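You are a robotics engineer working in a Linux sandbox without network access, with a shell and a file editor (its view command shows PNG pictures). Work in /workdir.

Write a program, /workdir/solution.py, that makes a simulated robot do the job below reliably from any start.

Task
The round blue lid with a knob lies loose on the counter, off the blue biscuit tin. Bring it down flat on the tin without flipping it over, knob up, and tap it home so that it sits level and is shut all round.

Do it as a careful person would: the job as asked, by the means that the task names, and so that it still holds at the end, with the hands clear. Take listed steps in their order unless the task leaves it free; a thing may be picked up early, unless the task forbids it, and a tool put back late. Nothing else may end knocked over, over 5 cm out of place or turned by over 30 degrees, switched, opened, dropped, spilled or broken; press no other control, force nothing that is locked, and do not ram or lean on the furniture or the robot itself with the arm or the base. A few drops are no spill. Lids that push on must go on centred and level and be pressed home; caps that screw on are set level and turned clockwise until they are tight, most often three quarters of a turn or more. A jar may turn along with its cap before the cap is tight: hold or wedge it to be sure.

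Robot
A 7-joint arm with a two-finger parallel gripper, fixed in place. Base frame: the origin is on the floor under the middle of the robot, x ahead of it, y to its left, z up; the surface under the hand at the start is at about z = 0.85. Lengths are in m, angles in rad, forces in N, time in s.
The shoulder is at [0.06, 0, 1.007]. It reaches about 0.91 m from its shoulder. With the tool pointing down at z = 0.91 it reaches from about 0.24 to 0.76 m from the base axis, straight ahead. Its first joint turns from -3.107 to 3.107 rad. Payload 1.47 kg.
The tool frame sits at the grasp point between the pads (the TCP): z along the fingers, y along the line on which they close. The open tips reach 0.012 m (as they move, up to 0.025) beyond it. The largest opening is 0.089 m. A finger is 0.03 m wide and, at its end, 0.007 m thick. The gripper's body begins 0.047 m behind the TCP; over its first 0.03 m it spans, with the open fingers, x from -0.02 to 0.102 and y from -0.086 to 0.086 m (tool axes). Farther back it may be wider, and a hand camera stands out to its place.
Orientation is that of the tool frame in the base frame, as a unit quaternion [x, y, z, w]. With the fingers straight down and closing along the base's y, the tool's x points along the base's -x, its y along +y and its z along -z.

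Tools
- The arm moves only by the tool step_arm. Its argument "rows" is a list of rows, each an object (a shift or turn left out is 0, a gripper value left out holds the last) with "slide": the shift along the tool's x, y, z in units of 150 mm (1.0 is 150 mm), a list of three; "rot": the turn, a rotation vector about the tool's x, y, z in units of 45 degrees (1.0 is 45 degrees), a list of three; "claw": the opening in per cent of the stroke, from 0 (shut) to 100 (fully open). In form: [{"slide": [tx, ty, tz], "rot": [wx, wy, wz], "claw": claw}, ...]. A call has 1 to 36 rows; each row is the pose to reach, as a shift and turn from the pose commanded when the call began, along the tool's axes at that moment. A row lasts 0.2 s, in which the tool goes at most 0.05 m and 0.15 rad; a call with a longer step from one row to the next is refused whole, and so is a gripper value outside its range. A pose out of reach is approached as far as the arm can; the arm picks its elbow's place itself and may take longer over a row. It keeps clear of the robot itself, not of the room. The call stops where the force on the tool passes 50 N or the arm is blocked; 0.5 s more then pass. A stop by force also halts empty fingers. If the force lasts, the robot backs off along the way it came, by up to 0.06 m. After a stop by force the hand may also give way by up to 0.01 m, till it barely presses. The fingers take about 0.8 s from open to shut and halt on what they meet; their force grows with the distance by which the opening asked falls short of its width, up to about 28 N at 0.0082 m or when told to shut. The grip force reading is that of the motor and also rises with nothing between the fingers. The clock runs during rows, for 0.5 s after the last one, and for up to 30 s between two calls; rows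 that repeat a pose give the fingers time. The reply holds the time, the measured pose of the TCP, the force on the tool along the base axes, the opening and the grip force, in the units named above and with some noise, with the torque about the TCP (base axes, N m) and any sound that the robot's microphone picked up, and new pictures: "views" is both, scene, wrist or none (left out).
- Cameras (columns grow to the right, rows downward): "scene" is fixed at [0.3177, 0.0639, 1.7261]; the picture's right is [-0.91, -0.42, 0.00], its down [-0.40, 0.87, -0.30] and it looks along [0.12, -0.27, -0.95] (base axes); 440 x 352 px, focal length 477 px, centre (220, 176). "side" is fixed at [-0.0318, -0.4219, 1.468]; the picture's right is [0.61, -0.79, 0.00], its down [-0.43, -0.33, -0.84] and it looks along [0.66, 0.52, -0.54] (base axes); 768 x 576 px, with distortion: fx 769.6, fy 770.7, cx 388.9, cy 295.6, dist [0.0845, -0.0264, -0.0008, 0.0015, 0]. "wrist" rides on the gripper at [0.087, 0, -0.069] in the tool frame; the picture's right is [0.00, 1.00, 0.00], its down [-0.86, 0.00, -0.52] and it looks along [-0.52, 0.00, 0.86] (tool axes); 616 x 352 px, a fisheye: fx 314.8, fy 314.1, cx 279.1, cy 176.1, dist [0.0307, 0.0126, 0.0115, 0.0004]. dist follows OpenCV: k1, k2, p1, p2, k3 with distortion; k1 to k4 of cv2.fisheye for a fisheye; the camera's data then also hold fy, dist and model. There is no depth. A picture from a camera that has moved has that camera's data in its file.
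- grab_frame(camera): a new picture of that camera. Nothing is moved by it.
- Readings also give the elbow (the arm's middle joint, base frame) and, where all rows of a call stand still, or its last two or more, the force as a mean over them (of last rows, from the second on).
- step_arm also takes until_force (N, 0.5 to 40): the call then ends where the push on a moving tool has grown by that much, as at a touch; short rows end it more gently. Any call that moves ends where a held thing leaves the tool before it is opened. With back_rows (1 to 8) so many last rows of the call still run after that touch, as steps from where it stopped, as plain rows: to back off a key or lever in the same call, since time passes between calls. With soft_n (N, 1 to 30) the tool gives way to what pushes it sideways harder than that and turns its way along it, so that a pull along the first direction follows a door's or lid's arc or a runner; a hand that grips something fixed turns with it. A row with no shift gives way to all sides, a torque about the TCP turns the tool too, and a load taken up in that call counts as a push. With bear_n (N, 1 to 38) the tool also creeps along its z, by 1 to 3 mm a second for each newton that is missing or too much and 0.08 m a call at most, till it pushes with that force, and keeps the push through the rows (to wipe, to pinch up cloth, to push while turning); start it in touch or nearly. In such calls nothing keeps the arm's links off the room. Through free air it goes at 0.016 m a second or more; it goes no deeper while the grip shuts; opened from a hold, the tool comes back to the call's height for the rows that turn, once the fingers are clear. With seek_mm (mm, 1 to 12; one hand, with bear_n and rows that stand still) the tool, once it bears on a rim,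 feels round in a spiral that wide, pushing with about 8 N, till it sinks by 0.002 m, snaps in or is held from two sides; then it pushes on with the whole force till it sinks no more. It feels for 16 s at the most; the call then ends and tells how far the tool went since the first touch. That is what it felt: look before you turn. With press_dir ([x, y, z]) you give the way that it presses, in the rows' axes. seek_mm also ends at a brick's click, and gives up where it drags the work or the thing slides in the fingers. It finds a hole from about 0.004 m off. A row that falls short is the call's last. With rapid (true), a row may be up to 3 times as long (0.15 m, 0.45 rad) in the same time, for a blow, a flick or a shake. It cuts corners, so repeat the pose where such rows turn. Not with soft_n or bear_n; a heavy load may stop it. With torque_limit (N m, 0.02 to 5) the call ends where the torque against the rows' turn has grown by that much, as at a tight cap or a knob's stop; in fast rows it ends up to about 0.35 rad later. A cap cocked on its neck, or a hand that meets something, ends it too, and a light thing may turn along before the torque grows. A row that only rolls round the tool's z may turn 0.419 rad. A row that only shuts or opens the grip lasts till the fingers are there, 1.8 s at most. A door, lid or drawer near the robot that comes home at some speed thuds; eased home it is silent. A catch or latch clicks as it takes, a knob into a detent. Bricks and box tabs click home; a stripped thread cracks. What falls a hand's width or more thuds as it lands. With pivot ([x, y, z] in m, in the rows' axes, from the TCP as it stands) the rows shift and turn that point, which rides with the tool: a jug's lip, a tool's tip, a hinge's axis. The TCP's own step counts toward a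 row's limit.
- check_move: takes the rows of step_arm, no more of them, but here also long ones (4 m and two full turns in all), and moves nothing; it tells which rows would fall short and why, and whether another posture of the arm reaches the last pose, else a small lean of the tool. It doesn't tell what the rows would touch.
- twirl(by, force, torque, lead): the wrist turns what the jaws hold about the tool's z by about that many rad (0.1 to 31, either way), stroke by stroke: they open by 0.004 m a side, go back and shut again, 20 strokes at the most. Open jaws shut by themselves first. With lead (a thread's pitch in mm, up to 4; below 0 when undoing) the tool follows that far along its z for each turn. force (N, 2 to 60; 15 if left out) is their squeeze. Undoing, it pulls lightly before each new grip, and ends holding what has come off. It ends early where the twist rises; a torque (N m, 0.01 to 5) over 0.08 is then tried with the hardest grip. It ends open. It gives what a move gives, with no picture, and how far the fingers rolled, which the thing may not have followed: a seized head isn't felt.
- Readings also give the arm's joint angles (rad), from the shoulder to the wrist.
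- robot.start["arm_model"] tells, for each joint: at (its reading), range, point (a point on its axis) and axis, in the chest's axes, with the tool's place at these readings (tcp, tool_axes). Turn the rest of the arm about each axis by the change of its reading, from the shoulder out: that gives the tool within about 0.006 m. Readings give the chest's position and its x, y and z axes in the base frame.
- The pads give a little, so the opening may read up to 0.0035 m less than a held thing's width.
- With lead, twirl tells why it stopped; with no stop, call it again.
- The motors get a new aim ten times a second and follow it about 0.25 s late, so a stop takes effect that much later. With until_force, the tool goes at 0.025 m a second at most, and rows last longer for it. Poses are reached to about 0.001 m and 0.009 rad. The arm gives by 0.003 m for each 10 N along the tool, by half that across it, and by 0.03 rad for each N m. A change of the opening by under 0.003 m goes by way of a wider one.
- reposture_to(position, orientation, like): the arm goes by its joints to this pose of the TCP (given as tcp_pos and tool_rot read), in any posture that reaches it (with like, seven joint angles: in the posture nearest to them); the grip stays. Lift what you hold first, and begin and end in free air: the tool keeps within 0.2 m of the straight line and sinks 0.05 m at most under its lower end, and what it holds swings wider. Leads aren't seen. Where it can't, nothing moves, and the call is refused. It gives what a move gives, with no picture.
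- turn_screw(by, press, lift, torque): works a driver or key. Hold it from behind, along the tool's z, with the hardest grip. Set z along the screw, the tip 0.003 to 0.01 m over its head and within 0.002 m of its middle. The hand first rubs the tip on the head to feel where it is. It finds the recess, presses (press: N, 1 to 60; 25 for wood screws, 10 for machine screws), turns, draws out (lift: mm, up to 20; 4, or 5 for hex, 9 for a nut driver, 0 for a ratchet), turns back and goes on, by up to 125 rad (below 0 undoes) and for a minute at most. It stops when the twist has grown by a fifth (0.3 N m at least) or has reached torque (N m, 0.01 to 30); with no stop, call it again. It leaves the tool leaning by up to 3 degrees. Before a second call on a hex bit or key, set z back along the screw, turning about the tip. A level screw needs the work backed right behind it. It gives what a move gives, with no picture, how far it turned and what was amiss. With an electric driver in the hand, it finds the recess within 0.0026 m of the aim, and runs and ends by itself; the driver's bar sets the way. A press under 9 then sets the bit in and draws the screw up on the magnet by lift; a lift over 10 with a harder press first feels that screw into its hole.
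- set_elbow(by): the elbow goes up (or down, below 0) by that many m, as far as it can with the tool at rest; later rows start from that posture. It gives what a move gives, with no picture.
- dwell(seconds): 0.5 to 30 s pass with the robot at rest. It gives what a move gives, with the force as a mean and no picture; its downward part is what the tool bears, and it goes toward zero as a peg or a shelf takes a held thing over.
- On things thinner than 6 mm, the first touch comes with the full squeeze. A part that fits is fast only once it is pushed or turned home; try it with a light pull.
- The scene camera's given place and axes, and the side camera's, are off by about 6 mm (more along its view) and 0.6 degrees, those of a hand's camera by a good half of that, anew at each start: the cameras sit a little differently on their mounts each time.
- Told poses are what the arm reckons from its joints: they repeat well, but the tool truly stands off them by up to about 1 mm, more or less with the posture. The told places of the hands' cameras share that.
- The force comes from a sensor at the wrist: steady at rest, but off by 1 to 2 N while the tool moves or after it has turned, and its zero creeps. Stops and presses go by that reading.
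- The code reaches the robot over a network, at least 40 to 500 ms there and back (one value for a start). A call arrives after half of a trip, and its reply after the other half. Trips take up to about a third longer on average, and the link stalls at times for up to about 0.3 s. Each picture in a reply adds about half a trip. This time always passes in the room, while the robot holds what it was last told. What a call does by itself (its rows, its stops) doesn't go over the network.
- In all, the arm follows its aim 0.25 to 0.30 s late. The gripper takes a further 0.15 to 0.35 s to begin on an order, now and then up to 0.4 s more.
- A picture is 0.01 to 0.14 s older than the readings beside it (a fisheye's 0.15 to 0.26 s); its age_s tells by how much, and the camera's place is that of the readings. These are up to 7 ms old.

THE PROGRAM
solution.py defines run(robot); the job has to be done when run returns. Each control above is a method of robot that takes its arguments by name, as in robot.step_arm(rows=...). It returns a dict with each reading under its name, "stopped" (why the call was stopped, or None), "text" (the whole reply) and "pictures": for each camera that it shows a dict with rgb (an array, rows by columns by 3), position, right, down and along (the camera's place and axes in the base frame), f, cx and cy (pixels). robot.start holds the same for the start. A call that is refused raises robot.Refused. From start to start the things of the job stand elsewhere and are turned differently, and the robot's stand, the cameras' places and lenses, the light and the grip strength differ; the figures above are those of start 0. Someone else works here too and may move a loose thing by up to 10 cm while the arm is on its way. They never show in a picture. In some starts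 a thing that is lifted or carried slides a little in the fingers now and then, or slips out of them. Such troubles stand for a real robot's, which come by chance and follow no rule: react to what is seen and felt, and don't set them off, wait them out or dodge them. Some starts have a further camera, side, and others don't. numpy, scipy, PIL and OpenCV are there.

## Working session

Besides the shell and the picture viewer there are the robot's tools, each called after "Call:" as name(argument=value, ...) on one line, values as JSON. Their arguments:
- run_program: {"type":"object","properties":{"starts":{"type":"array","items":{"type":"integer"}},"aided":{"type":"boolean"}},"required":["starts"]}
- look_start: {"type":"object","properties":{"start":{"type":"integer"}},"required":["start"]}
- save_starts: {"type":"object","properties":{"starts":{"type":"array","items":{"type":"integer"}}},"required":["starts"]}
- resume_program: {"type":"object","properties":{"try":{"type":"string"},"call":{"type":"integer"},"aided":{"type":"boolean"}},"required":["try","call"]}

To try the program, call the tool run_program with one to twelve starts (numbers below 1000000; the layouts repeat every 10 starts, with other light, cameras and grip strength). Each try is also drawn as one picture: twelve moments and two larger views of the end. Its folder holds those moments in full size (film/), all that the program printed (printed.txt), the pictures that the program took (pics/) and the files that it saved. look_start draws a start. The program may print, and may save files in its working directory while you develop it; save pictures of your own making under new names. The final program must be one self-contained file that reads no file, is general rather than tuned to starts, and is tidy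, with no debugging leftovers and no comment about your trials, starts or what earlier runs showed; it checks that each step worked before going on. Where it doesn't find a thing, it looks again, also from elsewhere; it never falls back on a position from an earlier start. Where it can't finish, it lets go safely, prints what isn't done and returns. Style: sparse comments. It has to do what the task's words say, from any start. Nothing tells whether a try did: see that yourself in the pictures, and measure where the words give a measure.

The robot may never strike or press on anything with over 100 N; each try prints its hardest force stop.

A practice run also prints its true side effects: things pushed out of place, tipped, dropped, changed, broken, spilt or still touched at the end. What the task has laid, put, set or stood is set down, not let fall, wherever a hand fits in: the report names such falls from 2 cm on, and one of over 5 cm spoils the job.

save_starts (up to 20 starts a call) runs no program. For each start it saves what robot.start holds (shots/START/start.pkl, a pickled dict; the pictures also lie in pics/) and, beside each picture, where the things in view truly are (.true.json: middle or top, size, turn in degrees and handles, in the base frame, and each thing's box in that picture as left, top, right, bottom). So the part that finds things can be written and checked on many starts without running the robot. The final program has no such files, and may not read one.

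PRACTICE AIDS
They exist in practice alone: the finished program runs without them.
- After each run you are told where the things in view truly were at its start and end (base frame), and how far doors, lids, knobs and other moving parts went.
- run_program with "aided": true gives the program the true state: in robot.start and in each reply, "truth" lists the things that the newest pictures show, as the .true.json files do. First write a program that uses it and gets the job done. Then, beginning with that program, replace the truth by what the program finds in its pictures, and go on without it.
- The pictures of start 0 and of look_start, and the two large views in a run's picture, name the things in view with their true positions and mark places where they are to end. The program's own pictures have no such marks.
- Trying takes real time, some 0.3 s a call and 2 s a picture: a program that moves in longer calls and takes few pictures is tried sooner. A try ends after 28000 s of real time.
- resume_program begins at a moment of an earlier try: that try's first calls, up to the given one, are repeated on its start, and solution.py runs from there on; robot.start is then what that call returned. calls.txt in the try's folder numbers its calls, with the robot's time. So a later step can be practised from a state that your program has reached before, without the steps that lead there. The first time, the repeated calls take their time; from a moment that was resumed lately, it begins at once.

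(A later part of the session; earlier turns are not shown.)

View /tmp/m_wrist0.png

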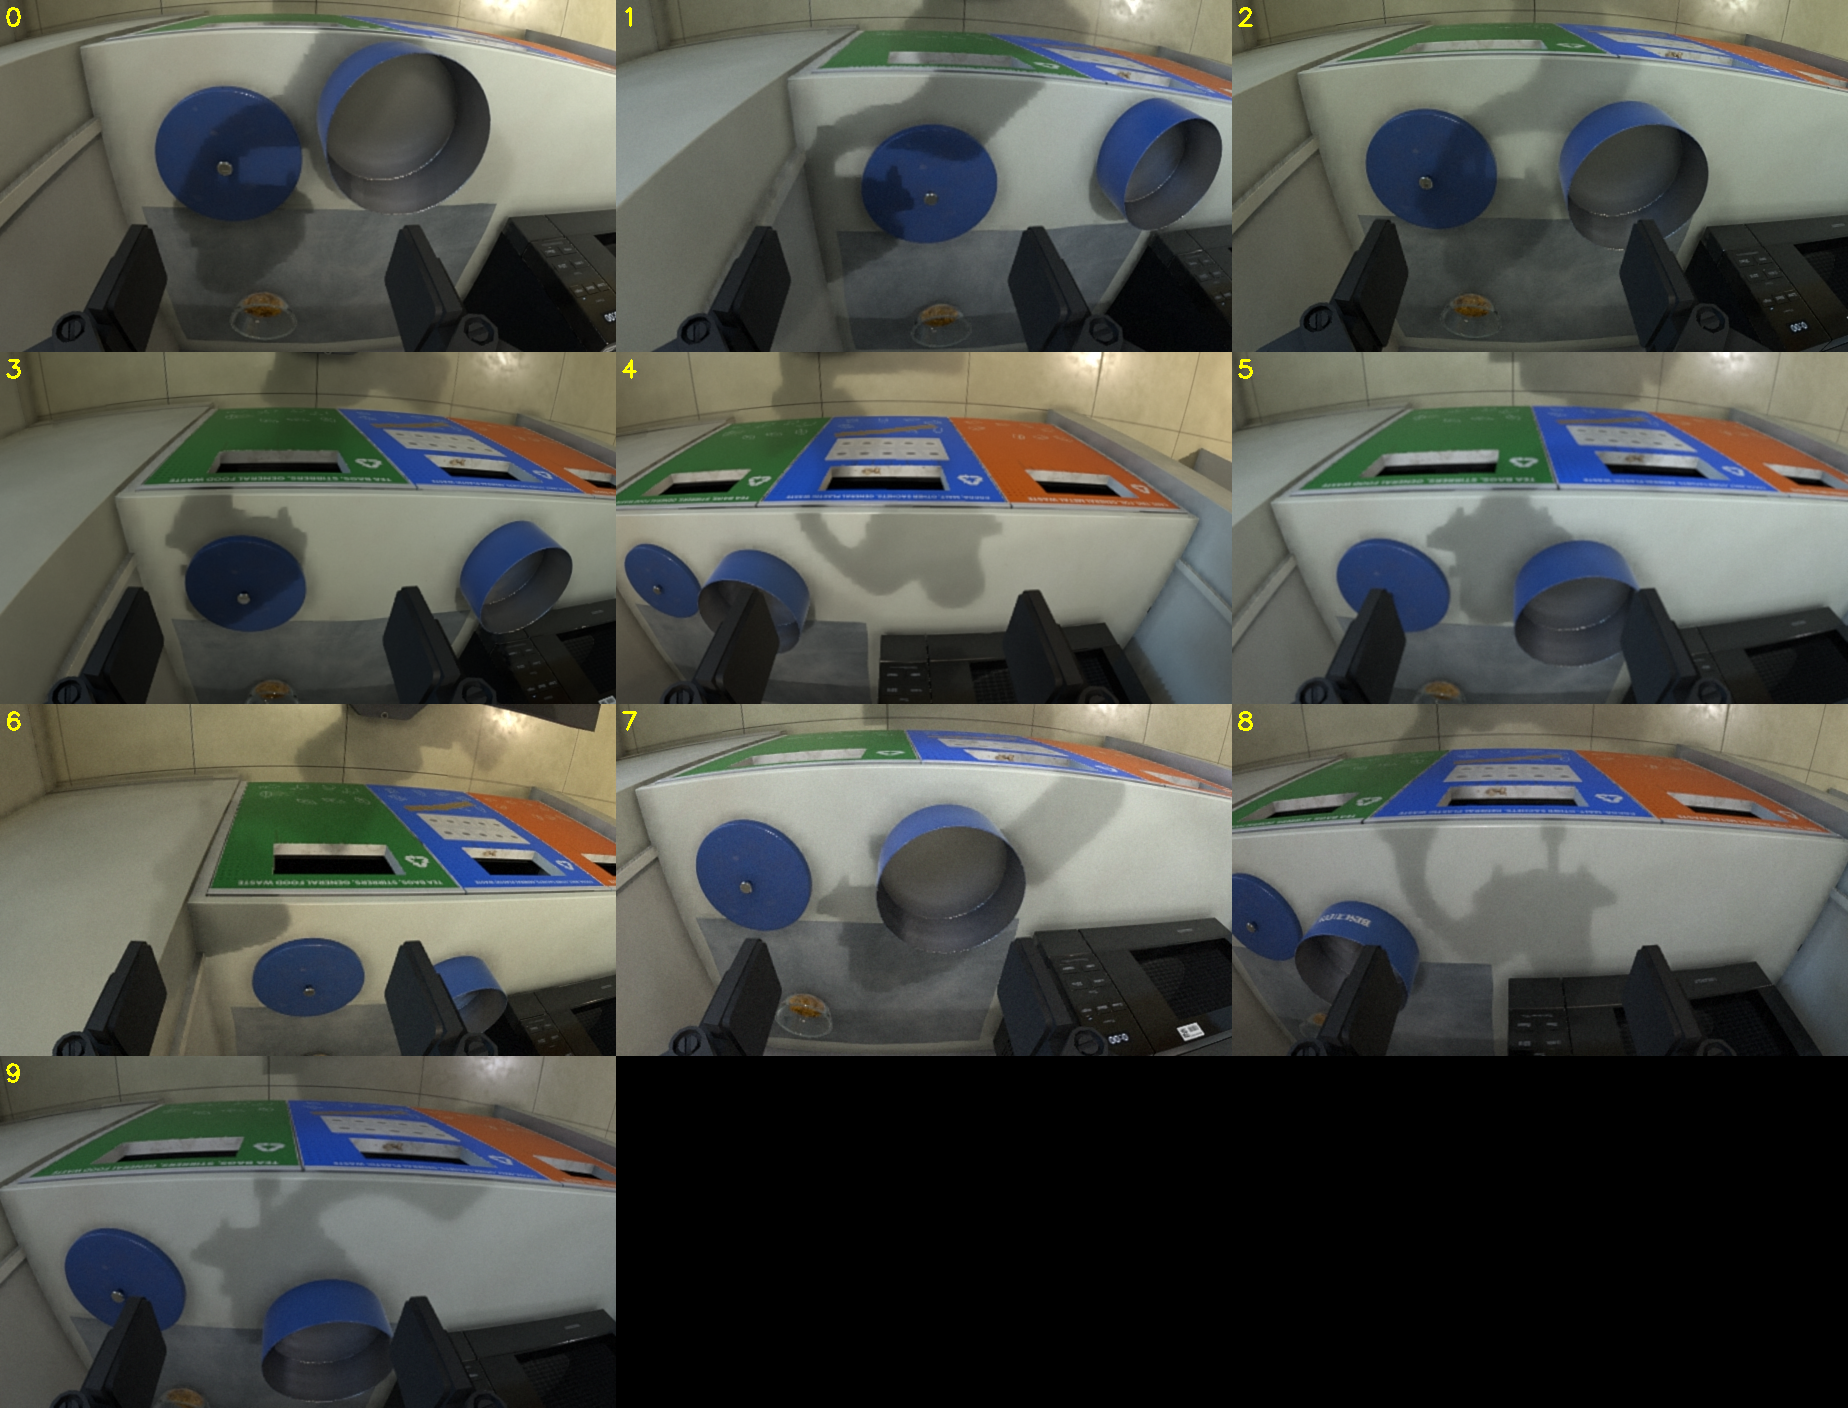

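View /tmp/m_scene0.png

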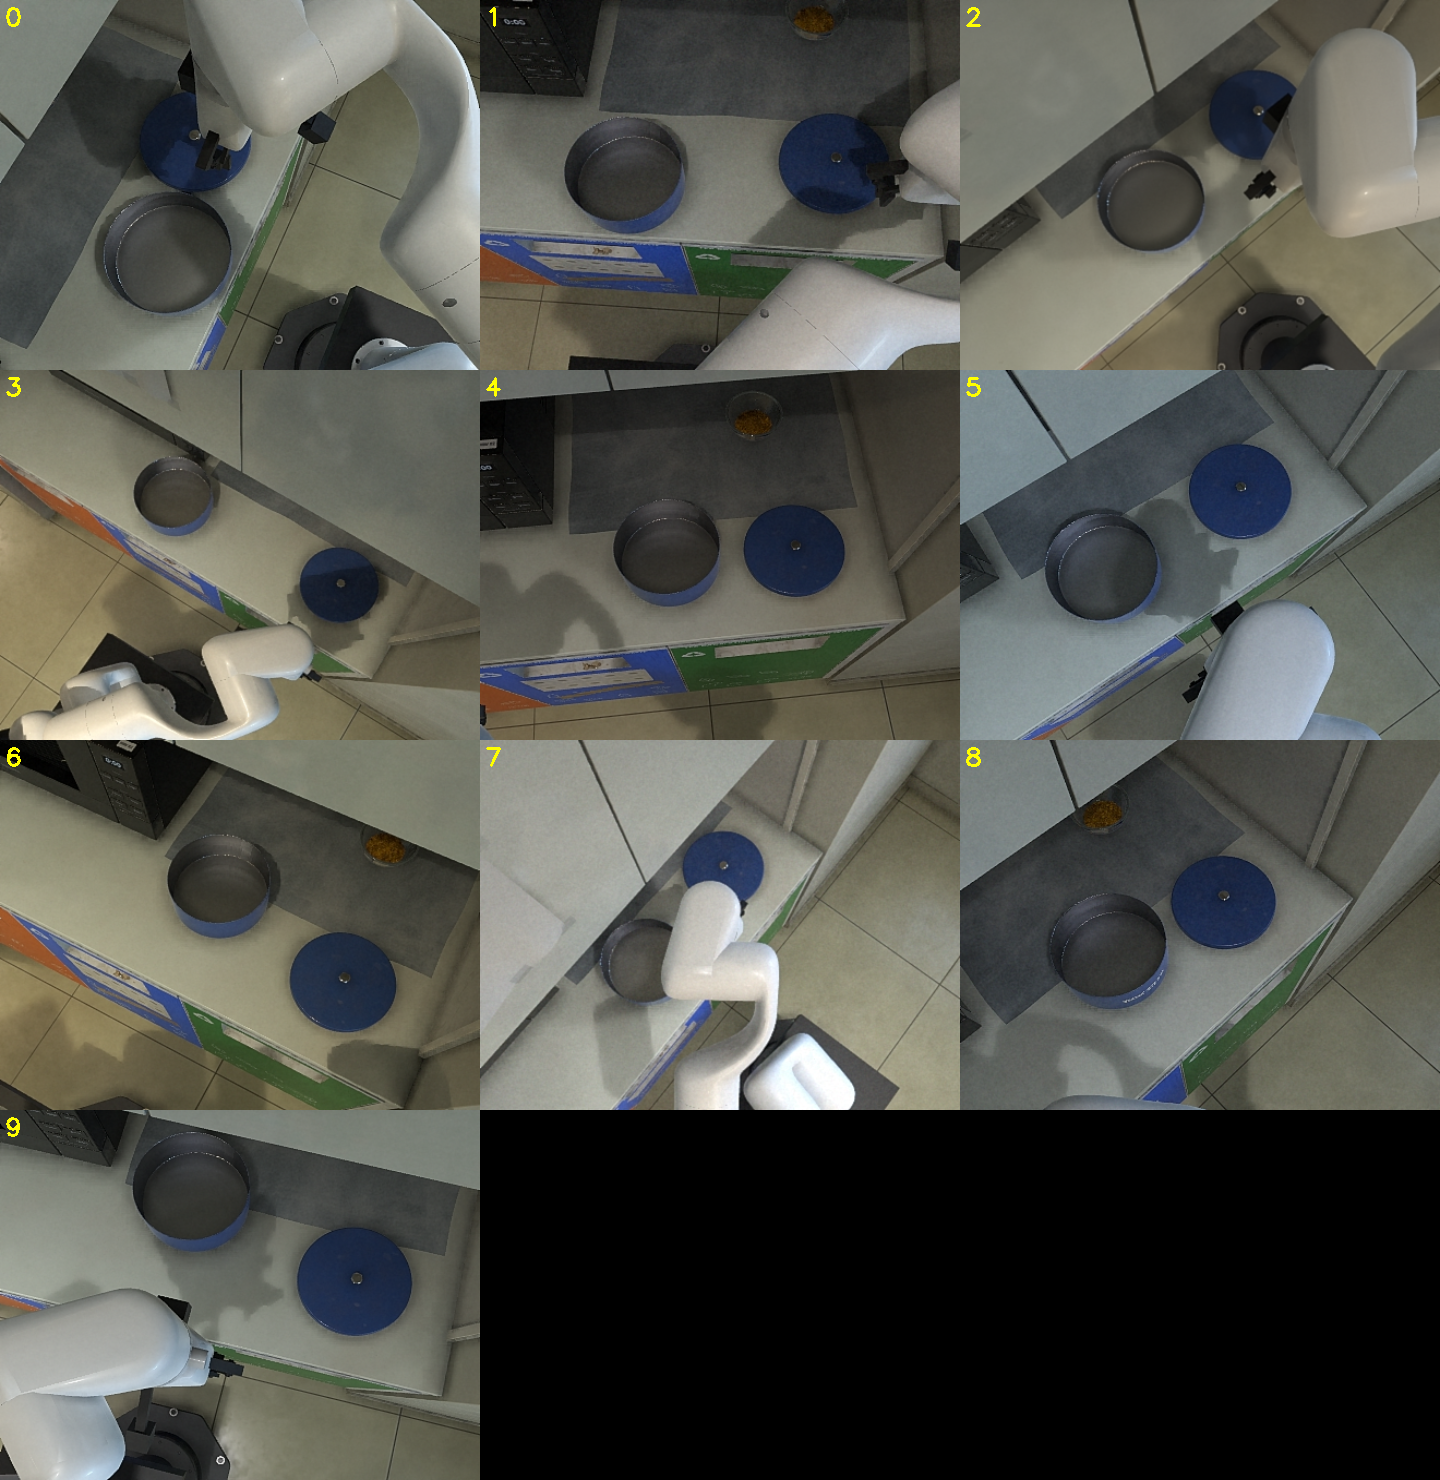

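View /tmp/m_side0.png

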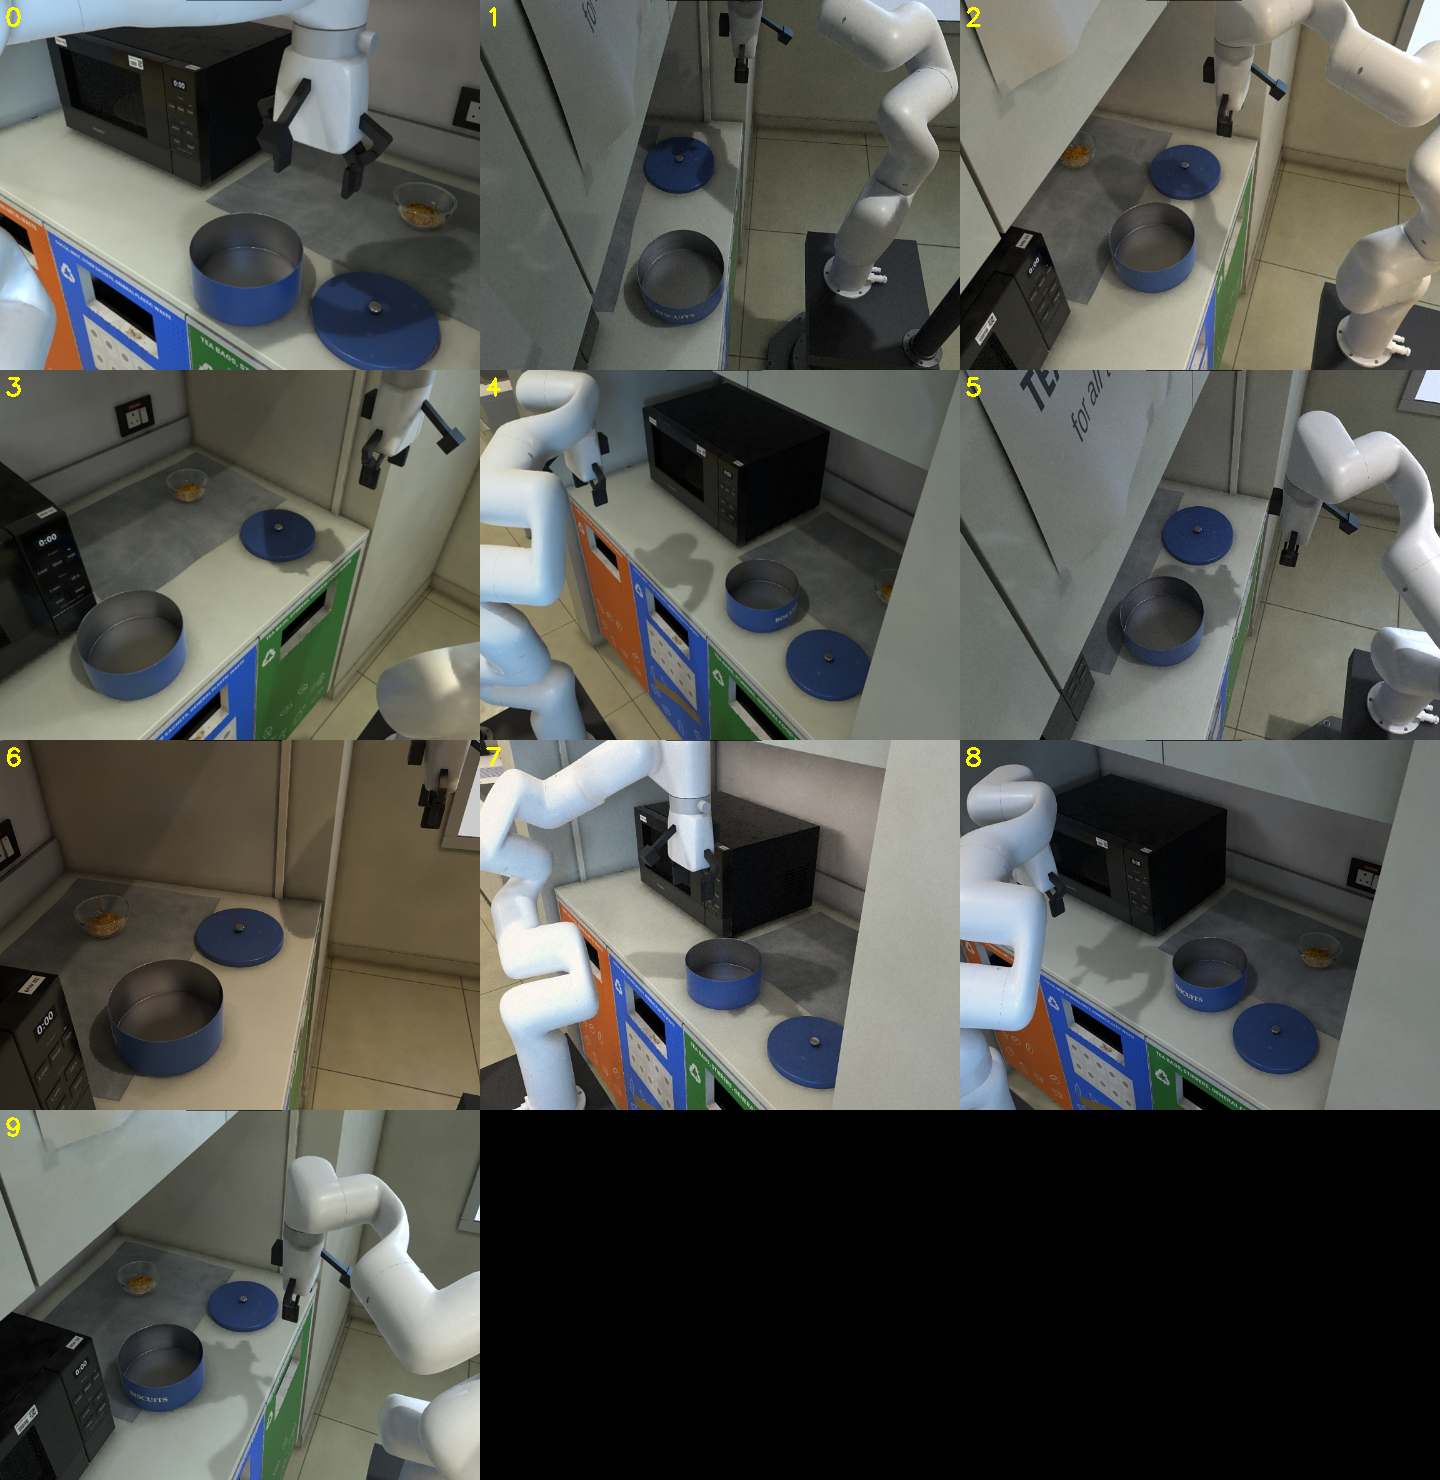

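```bash
cd /workdir; python3 -c "
import cv2,numpy as np
a=cv2.imread('shots/0/pics/000_side.png')[320:576,290:720]
b=cv2.imread('shots/6/pics/000_side.png')[240:530,130:560]
cv2.imwrite('/tmp/z.png',cv2.resize(np.vstack([a,b]),None,fx=2.6,fy=2.6,interpolation=cv2.INTER_CUBIC))
import pickle
for s in range(20):
    d=pickle.load(open(f'shots/{s}/start.pkl','rb'))
    w=d['pictures']['wrist']
    print(s,d['chest position'],d['joint angles'],np.round(w['position']-d['tcp_pos'],4),w['cx'],d['pictures']['scene']['position'],d['pictures']['side']['position'])
"
```

```text
0 [-0.0, -0.0, 1.0071] [-0.817, -0.215, 0.319, 1.712, 0.068, 1.635, 2.642] [-0.0863  0.0014  0.0691] 279.1 [0.3177 0.0639 1.7261] [-0.0318 -0.4219  1.468 ]
1 [0.0001, 0.0001, 1.007] [-0.433, -0.133, -0.276, 1.592, -0.037, 1.677, 2.431] [-0.088  -0.0004  0.0691] 279.1 [ 0.1583 -0.0634  1.7505] [0.3208 0.657  1.8921]
2 [-0.0, 0.0002, 1.007] [-0.934, -0.166, 0.456, 1.6, 0.073, 1.688, 2.663] [-0.0854 -0.0011  0.0692] 279.1 [0.3993 0.0127 1.7489] [0.2731 0.6169 1.8133]
3 [0.0001, -0.0, 1.0071] [-0.602, -0.433, -0.005, 1.854, -0.002, 1.719, 2.536] [-0.0881 -0.0002  0.069 ] 279.1 [ 0.265  -0.1464  2.1797] [0.0552 0.4706 1.5721]
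4 [-0.0001, -0.0, 1.0069] [0.763, -0.239, 0.016, 1.585, 0.003, 1.796, -2.365] [-0.088   0.0009  0.0688] 279.1 [ 0.2599 -0.0524  1.8135] [-0.0259 -0.6772  1.7976]
5 [0.0001, -0.0001, 1.007] [-1.468, -0.707, 0.71, 1.878, 0.45, 1.815, 2.368] [-0.0883  0.0008  0.0693] 279.1 [ 0.4079 -0.035   1.764 ] [0.3847 0.5514 1.9151]
6 [-0.0, 0.0002, 1.0071] [-1.033, -0.016, -0.007, 1.508, 0.002, 1.648, 2.103] [-0.0875 -0.0011  0.0689] 279.1 [ 0.3043 -0.2975  1.8247] [0.4219 0.5119 1.513 ]
7 [-0.0, -0.0, 1.0069] [-1.794, -0.874, 0.75, 1.707, 0.634, 2.056, 2.218] [-0.0856 -0.0018  0.0687] 279.1 [0.2751 0.0621 2.0847] [-0.0887 -0.8111  1.5927]
8 [0.0001, 0.0, 1.0069] [1.225, -0.524, -0.525, 1.881, -0.257, 1.717, -2.421] [-0.087   0.0014  0.0689] 279.1 [0.2916 0.0038 1.7723] [-0.127  -0.6649  1.742 ]
9 [-0.0001, 0.0001, 1.007] [-1.487, -0.733, 0.717, 1.983, 0.463, 1.737, 2.313] [-0.0847  0.0004  0.0691] 279.1 [ 0.3708 -0.1961  1.7646] [0.2031 0.6219 1.7528]
10 [-0.0002, -0.0001, 1.0071] [-1.77, -0.794, 0.754, 1.627, 0.59, 2.068, 2.265] [-0.0864  0.0016  0.069 ] 279.1 [0.3429 0.0864 1.7236] [ 0.1467 -0.5028  1.5384]
11 [0.0001, 0.0001, 1.007] [0.742, -0.093, 0.005, 1.518, 0.002, 1.717, -2.393] [-0.086  -0.0014  0.0688] 279.1 [ 0.2532 -0.1321  1.7935] [0.0303 0.5427 1.4697]
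12 [-0.0001, -0.0, 1.007] [-0.646, -0.407, 0.098, 1.801, 0.042, 1.74, 2.592] [-0.0857  0.0013  0.0684] 279.1 [ 0.3966 -0.1349  1.7524] [-0.0295 -0.7146  1.6999]
13 [-0.0, 0.0, 1.0071] [-1.466, -0.892, 0.771, 2.011, 0.593, 1.81, 2.382] [-0.087  -0.0019  0.0688] 279.1 [0.2556 0.0763 1.8289] [0.1276 0.9098 2.2897]
14 [0.0, 0.0001, 1.007] [-0.922, -0.401, -0.019, 1.848, -0.007, 1.695, 2.201] [-0.087   0.0019  0.0691] 279.1 [0.4299 0.016  1.8291] [ 0.2335 -0.6777  1.4787]
15 [0.0001, -0.0001, 1.0071] [0.642, -0.115, 0.014, 1.482, 0.003, 1.775, -2.484] [-0.0876 -0.0003  0.069 ] 279.1 [0.3775 0.147  1.8254] [ 0.0419 -0.6097  1.8973]
16 [-0.0001, -0.0002, 1.0071] [-0.935, -0.433, 0.0, 1.805, -0.002, 1.768, 2.206] [-0.0879  0.0008  0.069 ] 279.1 [ 0.3528 -0.0613  1.8236] [-0.0237 -0.8148  1.7706]
17 [-0.0001, -0.0, 1.007] [-0.511, -0.206, -0.281, 1.641, -0.058, 1.698, 2.347] [-0.0879  0.0012  0.0688] 279.1 [0.2719 0.0783 1.7328] [-0.2379  0.8664  1.9307]
18 [0.0001, -0.0, 1.0069] [-1.025, -0.361, -0.03, 1.778, -0.01, 1.724, 2.091] [-0.0861 -0.0017  0.069 ] 279.1 [ 0.2297 -0.1635  1.772 ] [ 0.0403 -0.7615  1.886 ]
19 [-0.0002, -0.0001, 1.007] [0.632, -0.113, -0.033, 1.459, -0.003, 1.794, -2.543] [-0.0884 -0.0012  0.0688] 279.1 [ 0.2995 -0.0996  1.8204] [ 0.0461 -0.5336  1.4483]
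```

View /tmp/z.png

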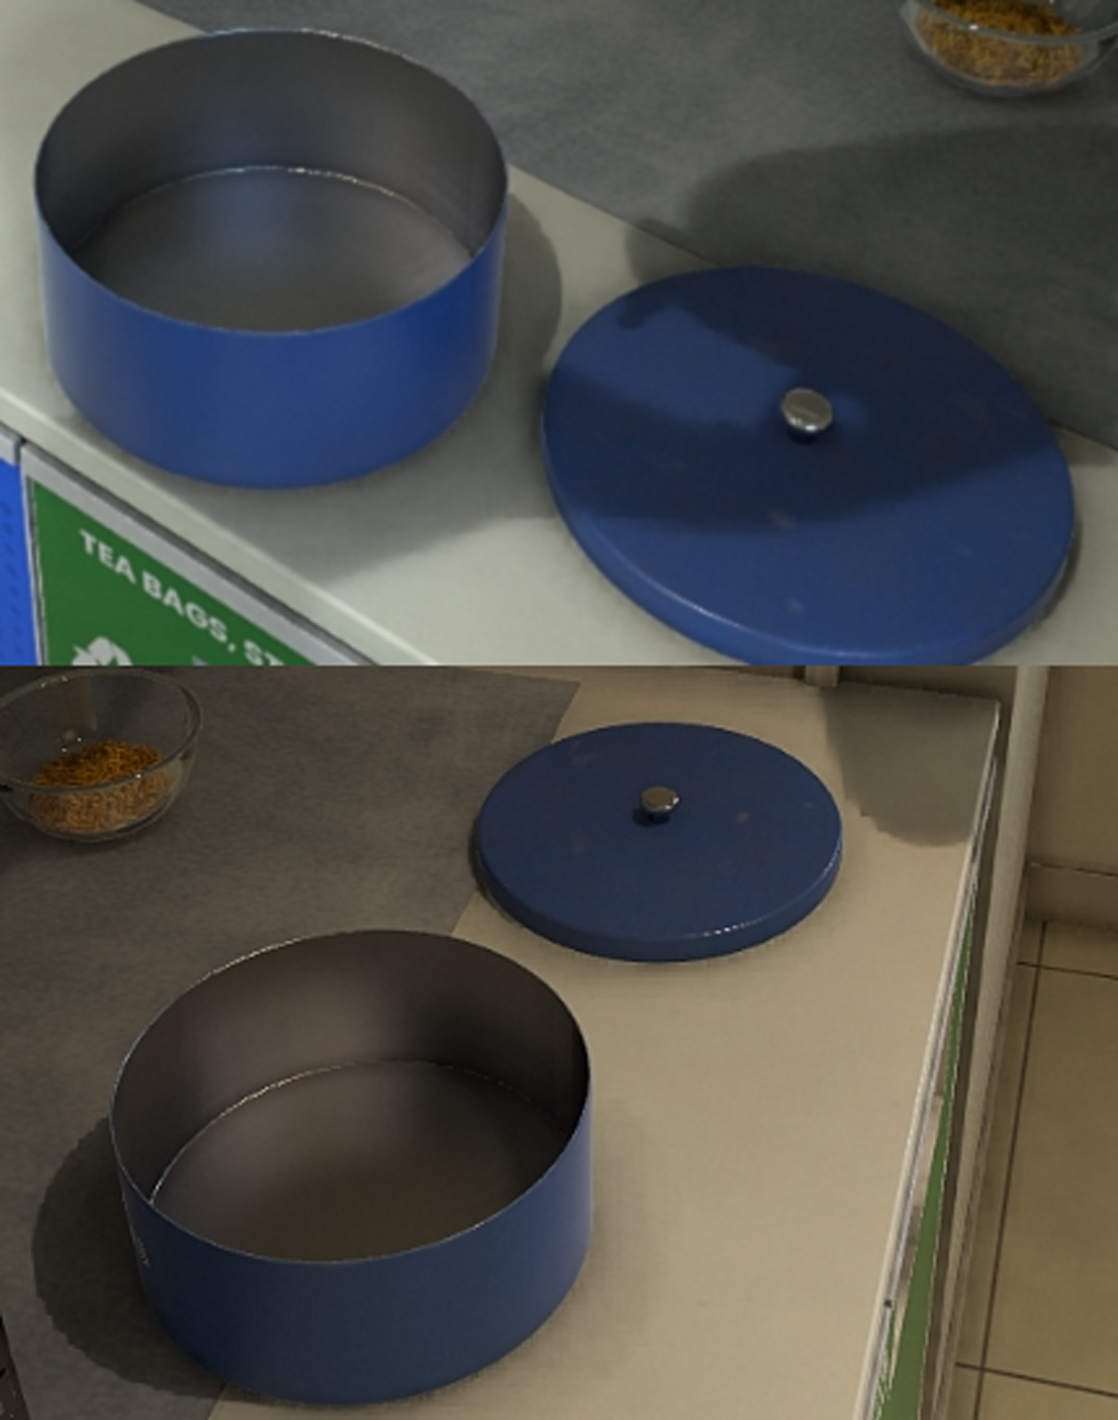

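```bash
cd /workdir; mkdir -p dev; cat > dev/base.py <<'E'
import numpy as np, pickle
from scipy.spatial.transform import Rotation as Rot
DOWN = Rot.from_quat([0,1,0,0])
class Arm:
    def __init__(s, robot):
        s.robot=robot; s.r=robot.start; s.truth={}; s.note(s.r)
    def note(s,r):
        s.r=r
        for t in r.get('truth') or []: s.truth[t['name']]=t
        return r
    @property
    def p(s): return np.array(s.r['tcp_pos'])
    @property
    def R(s): return Rot.from_quat(s.r['tool_rot'])
    def log(s,tag):
        r=s.r
        extra=[l for l in r['text'].split('\n') if not l.startswith(('time_s','tcp_pos','tool_rot','wrist_force','torque','gripper_w','grip_f','joint','elbow','chest','truth'))]
        print(tag,'t',r['time_s'],r['tcp_pos'],np.round((s.R*DOWN.inv()).as_rotvec(),3),'F',r['wrist_force'],'T',r['torque'],'w',r['gripper_width'],r['grip_force'],r['stopped'],extra)
    def tr(s):
        for n in ('biscuit tin','lid'):
            if n in s.truth: print('     ',{k:v for k,v in s.truth[n].items() if k not in('box','size')})
    def go(s,p,R=DOWN,claw=None,step=0.04,hold=0,**kw):
        d=s.R.inv().apply(np.array(p)-s.p); w=(s.R.inv()*R).as_rotvec()
        n=int(max(1,np.ceil(np.linalg.norm(d)/step),np.ceil(np.linalg.norm(w)/0.13)))
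        rows=[dict(slide=list(d*k/n/0.15),rot=list(w*k/n/(np.pi/4))) for k in list(range(1,n+1))+[n]*hold]
        if claw is not None:
            for r in rows: r['claw']=claw
        return s.note(s.robot.step_arm(rows=rows,**kw))
    def rel(s,d,n=1,hold=0,**kw):
        d=s.R.inv().apply(d)
        rows=[dict(slide=list(d*k/n/0.15)) for k in list(range(1,n+1))+[n]*hold]
        return s.note(s.robot.step_arm(rows=rows,**kw))
    def claw(s,c,n=1,**kw):
        return s.note(s.robot.step_arm(rows=[dict(claw=c)]*n,**kw))
    def look(s,cams=('wrist',)):
        for c in cams:
            r=s.robot.grab_frame(camera=c)
            for t in r.get('truth') or []: s.truth[t['name']]=t
        return r
E
cat > dev/e1.py <<'E'
def run(robot):
    a=Arm(robot); a.tr()
    L=np.array(a.truth['lid']['centre']); T=np.array(a.truth['biscuit tin']['centre'])
    for O,z0 in ((T,0.935),(L,0.866)):
        for dx,dz in ((-0.04,0.17),(0.0,0.10)):
            a.go([O[0]+dx,O[1],z0+dz],hold=2,views='wrist'); a.log('view')
    r=a.look(); print(r.keys(), r['text'])
    a.go([L[0],L[1]+0.05,0.92],claw=0,hold=5); a.log('closed')
    a.rel([0,0,-0.05],n=25,until_force=4); a.log('touch lid')
    a.note(robot.dwell(seconds=0.5)); a.log('dwell')
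    a.go([L[0],L[1]+0.05,0.93]); a.go([L[0],L[1],0.93],views='wrist')
    a.rel([0,0,-0.05],n=25,until_force=4); a.log('touch knob')
    a.note(robot.dwell(seconds=0.5)); a.log('dwell'); zk=a.p[2]
    a.look(('side',))
    a.go([L[0],L[1],0.93]); a.claw(50,views='wrist'); a.log('open')
    a.go([L[0],L[1],zk-0.015],step=0.01,until_force=5,views='wrist'); a.log('down')
    a.claw(0,views='wrist'); a.log('grip'); a.look(('side',)); a.tr()
    a.rel([0,0,0.12],n=6,hold=3,views='both'); a.log('lift'); a.look(('side',)); a.tr()
    off=np.array(a.truth['lid']['centre'])-a.p; print('off',off)
    a.go([T[0]-off[0],T[1]-off[1],a.p[2]],step=0.03,hold=2,views='wrist'); a.log('over'); a.tr()
    a.go([T[0]-off[0],T[1]-off[1],0.935+0.017-off[2]+0.005],step=0.01,hold=2,views='wrist'); a.log('near'); a.look(('side',)); a.tr()
    for i in range(28):
        a.rel([0,0,-0.001],hold=2); a.log('d%d'%i)
        if i%3==0: a.look(); a.tr()
        if a.r['wrist_force'][2]>25: break
    a.look(('side','wrist')); a.tr()
    a.claw(50); a.log('open'); a.rel([0,0,0.08],n=4,views='both'); a.look(('side',)); a.tr()
E
cat dev/base.py dev/e1.py > solution.py
```

```text
(no output)
```

Call:
run_program(starts=[0], aided=true)

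```text
start 0: the program ran to its end; ended at 102 s after 66 calls; force stops 0; side effects: none; picture: runs/002_start0/film.png
truly, at the start (base frame, m): biscuit tin middle [0.477, -0.025, 0.892], turned 91.0 degrees; lid middle [0.54, -0.24, 0.867], turned -90.0 degrees
truly, at the end (base frame, m): biscuit tin middle [0.478, -0.025, 0.892], turned 91.0 degrees; lid middle [0.478, -0.025, 0.937], turned -90.0 degrees; microwave high power button middle [0.645, 0.253, 1.043], slid to -0.0 (shut 0.0, open 0.001); microwave 10 s button middle [0.645, 0.26, 0.994], slid to -0.0 (shut 0.0, open 0.001); microwave start button middle [0.645, 0.26, 0.961], slid to -0.0 (shut 0.0, open 0.001); microwave medium power button middle [0.645, 0.281, 1.043], slid to -0.0 (shut 0.0, open 0.001); microwave 1 min button middle [0.645, 0.302, 0.994], slid to -0.0 (shut 0.0, open 0.001); microwave low power button middle [0.645, 0.309, 1.043], slid to -0.0 (shut 0.0, open 0.001); microwave stop button middle [0.645, 0.302, 0.961], slid to -0.0 (shut 0.0, open 0.001); counter mat middle [0.826, -0.095, 0.851], its own corners [[0.625, 0.206, 0.851], [0.627, -0.389, 0.851], [1.029, -0.392, 0.851], [1.027, 0.204, 0.851]], 100% lying open; glass rice bowl middle [0.85, -0.2, 0.88], turned -89.0 degrees
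truly, parts that move: microwave high power button slides from 0 (shut) to 1 (open) mm: -0 at the start, -0 to -0 on the way, -0 at the end; microwave 10 s button slides from 0 (shut) to 1 (open) mm: -0 at the start, -0 to -0 on the way, -0 at the end; microwave medium power button slides from 0 (shut) to 1 (open) mm: -0 at the start, -0 to -0 on the way, -0 at the end; microwave start button slides from 0 (shut) to 1 (open) mm: -0 at the start, -0 to -0 on the way, -0 at the end; microwave low power button slides from 0 (shut) to 1 (open) mm: -0 at the start, -0 to -0 on the way, -0 at the end; microwave 1 min button slides from 0 (shut) to 1 (open) mm: -0 at the start, -0 to -0 on the way, -0 at the end; microwave stop button slides from 0 (shut) to 1 (open) mm: -0 at the start, -0 to -0 on the way, -0 at the end
6.6] T [0.03, 0.09, 0.0] w 0.0212 27.3 None ['mean force: [-1.49, 0.27, 6.41]']
      {'name': 'biscuit tin', 'centre': [0.477, -0.025, 0.892], 'yaw': 91.0, 'tilt': 0, 'foot_top_z': [0.85, 0.935]}
      {'name': 'lid', 'centre': [0.478, -0.025, 0.939], 'yaw': -90.0, 'tilt': 0, 'foot_top_z': [0.922, 0.956], 'handles': [[0.478, -0.025, 0.951]]}
d22 t 86.8 [0.4773, -0.0254, 0.9645] [-0.006 -0.002 -0.004] F [-3.3, 0.5, 7.3] T [0.0, 0.07, 0.0] w 0.0212 27.9 None ['mean force: [-3.41, 0.42, 7.22]', 'heard: snap']
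d23 t 88.4 [0.4773, -0.0254, 0.9644] [-0.006 -0.002 -0.004] F [-2.8, 0.4, 8.4] T [0.02, 0.11, 0.0] w 0.0212 28.5 None ['mean force: [-2.98, 0.46, 8.57]']
d24 t 90.0 [0.4774, -0.0254, 0.9644] [-0.006 -0.004 -0.004] F [-3.9, 0.5, 10.3] T [0.04, 0.08, -0.01] w 0.0212 28.1 None ['mean force: [-3.97, 0.54, 10.37]']
      {'name': 'biscuit tin', 'centre': [0.477, -0.025, 0.892], 'yaw': 91.0, 'tilt': 0, 'foot_top_z': [0.85, 0.935]}
      {'name': 'lid', 'centre': [0.477, -0.025, 0.938], 'yaw': -90.0, 'tilt': 0, 'foot_top_z': [0.921, 0.955], 'handles': [[0.477, -0.025, 0.95]]}
d25 t 92.2 [0.4775, -0.0254, 0.9644] [-0.006 -0.004 -0.004] F [-4.6, 0.5, 12.2] T [0.07, 0.12, 0.0] w 0.0212 27.7 None ['mean force: [-4.78, 0.64, 12.24]']
d26 t 93.7 [0.4776, -0.0254, 0.9644] [-0.006 -0.004 -0.004] F [-5.6, 0.6, 14.1] T [0.05, 0.13, 0.0] w 0.0212 27.9 None ['mean force: [-5.68, 0.74, 14.23]']
d27 t 95.2 [0.4777, -0.0254, 0.9644] [-0.006 -0.004 -0.004] F [-6.4, 0.8, 16.0] T [0.05, 0.17, 0.0] w 0.0212 27.6 None ['mean force: [-6.6, 0.86, 16.03]']
      {'name': 'biscuit tin', 'centre': [0.478, -0.025, 0.892], 'yaw': 91.0, 'tilt': 0, 'foot_top_z': [0.85, 0.935]}
      {'name': 'lid', 'centre': [0.478, -0.025, 0.938], 'yaw': -90.0, 'tilt': 0, 'foot_top_z': [0.921, 0.955], 'handles': [[0.478, -0.025, 0.95]]}
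      {'name': 'biscuit tin', 'centre': [0.478, -0.025, 0.892], 'yaw': 91.0, 'tilt': 0, 'foot_top_z': [0.85, 0.935]}
      {'name': 'lid', 'centre': [0.478, -0.025, 0.938], 'yaw': -90.0, 'tilt': 0, 'foot_top_z': [0.921, 0.955], 'handles': [[0.478, -0.025, 0.95]]}
open t 99.4 [0.4783, -0.0248, 0.9637] [-0.006 -0.004 -0.004] F [0.2, 0.0, 0.1] T [0.0, 0.04, -0.01] w 0.0447 0.0 None ['mean force: [0.11, -0.08, 0.1]']
      {'name': 'biscuit tin', 'centre': [0.478, -0.025, 0.892], 'yaw': 91.0, 'tilt': 0, 'foot_top_z': [0.85, 0.935]}
      {'name': 'lid', 'centre': [0.478, -0.025, 0.937], 'yaw': -90.0, 'tilt': 0, 'foot_top_z': [0.92, 0.954], 'handles': [[0.478, -0.025, 0.95]]}
```

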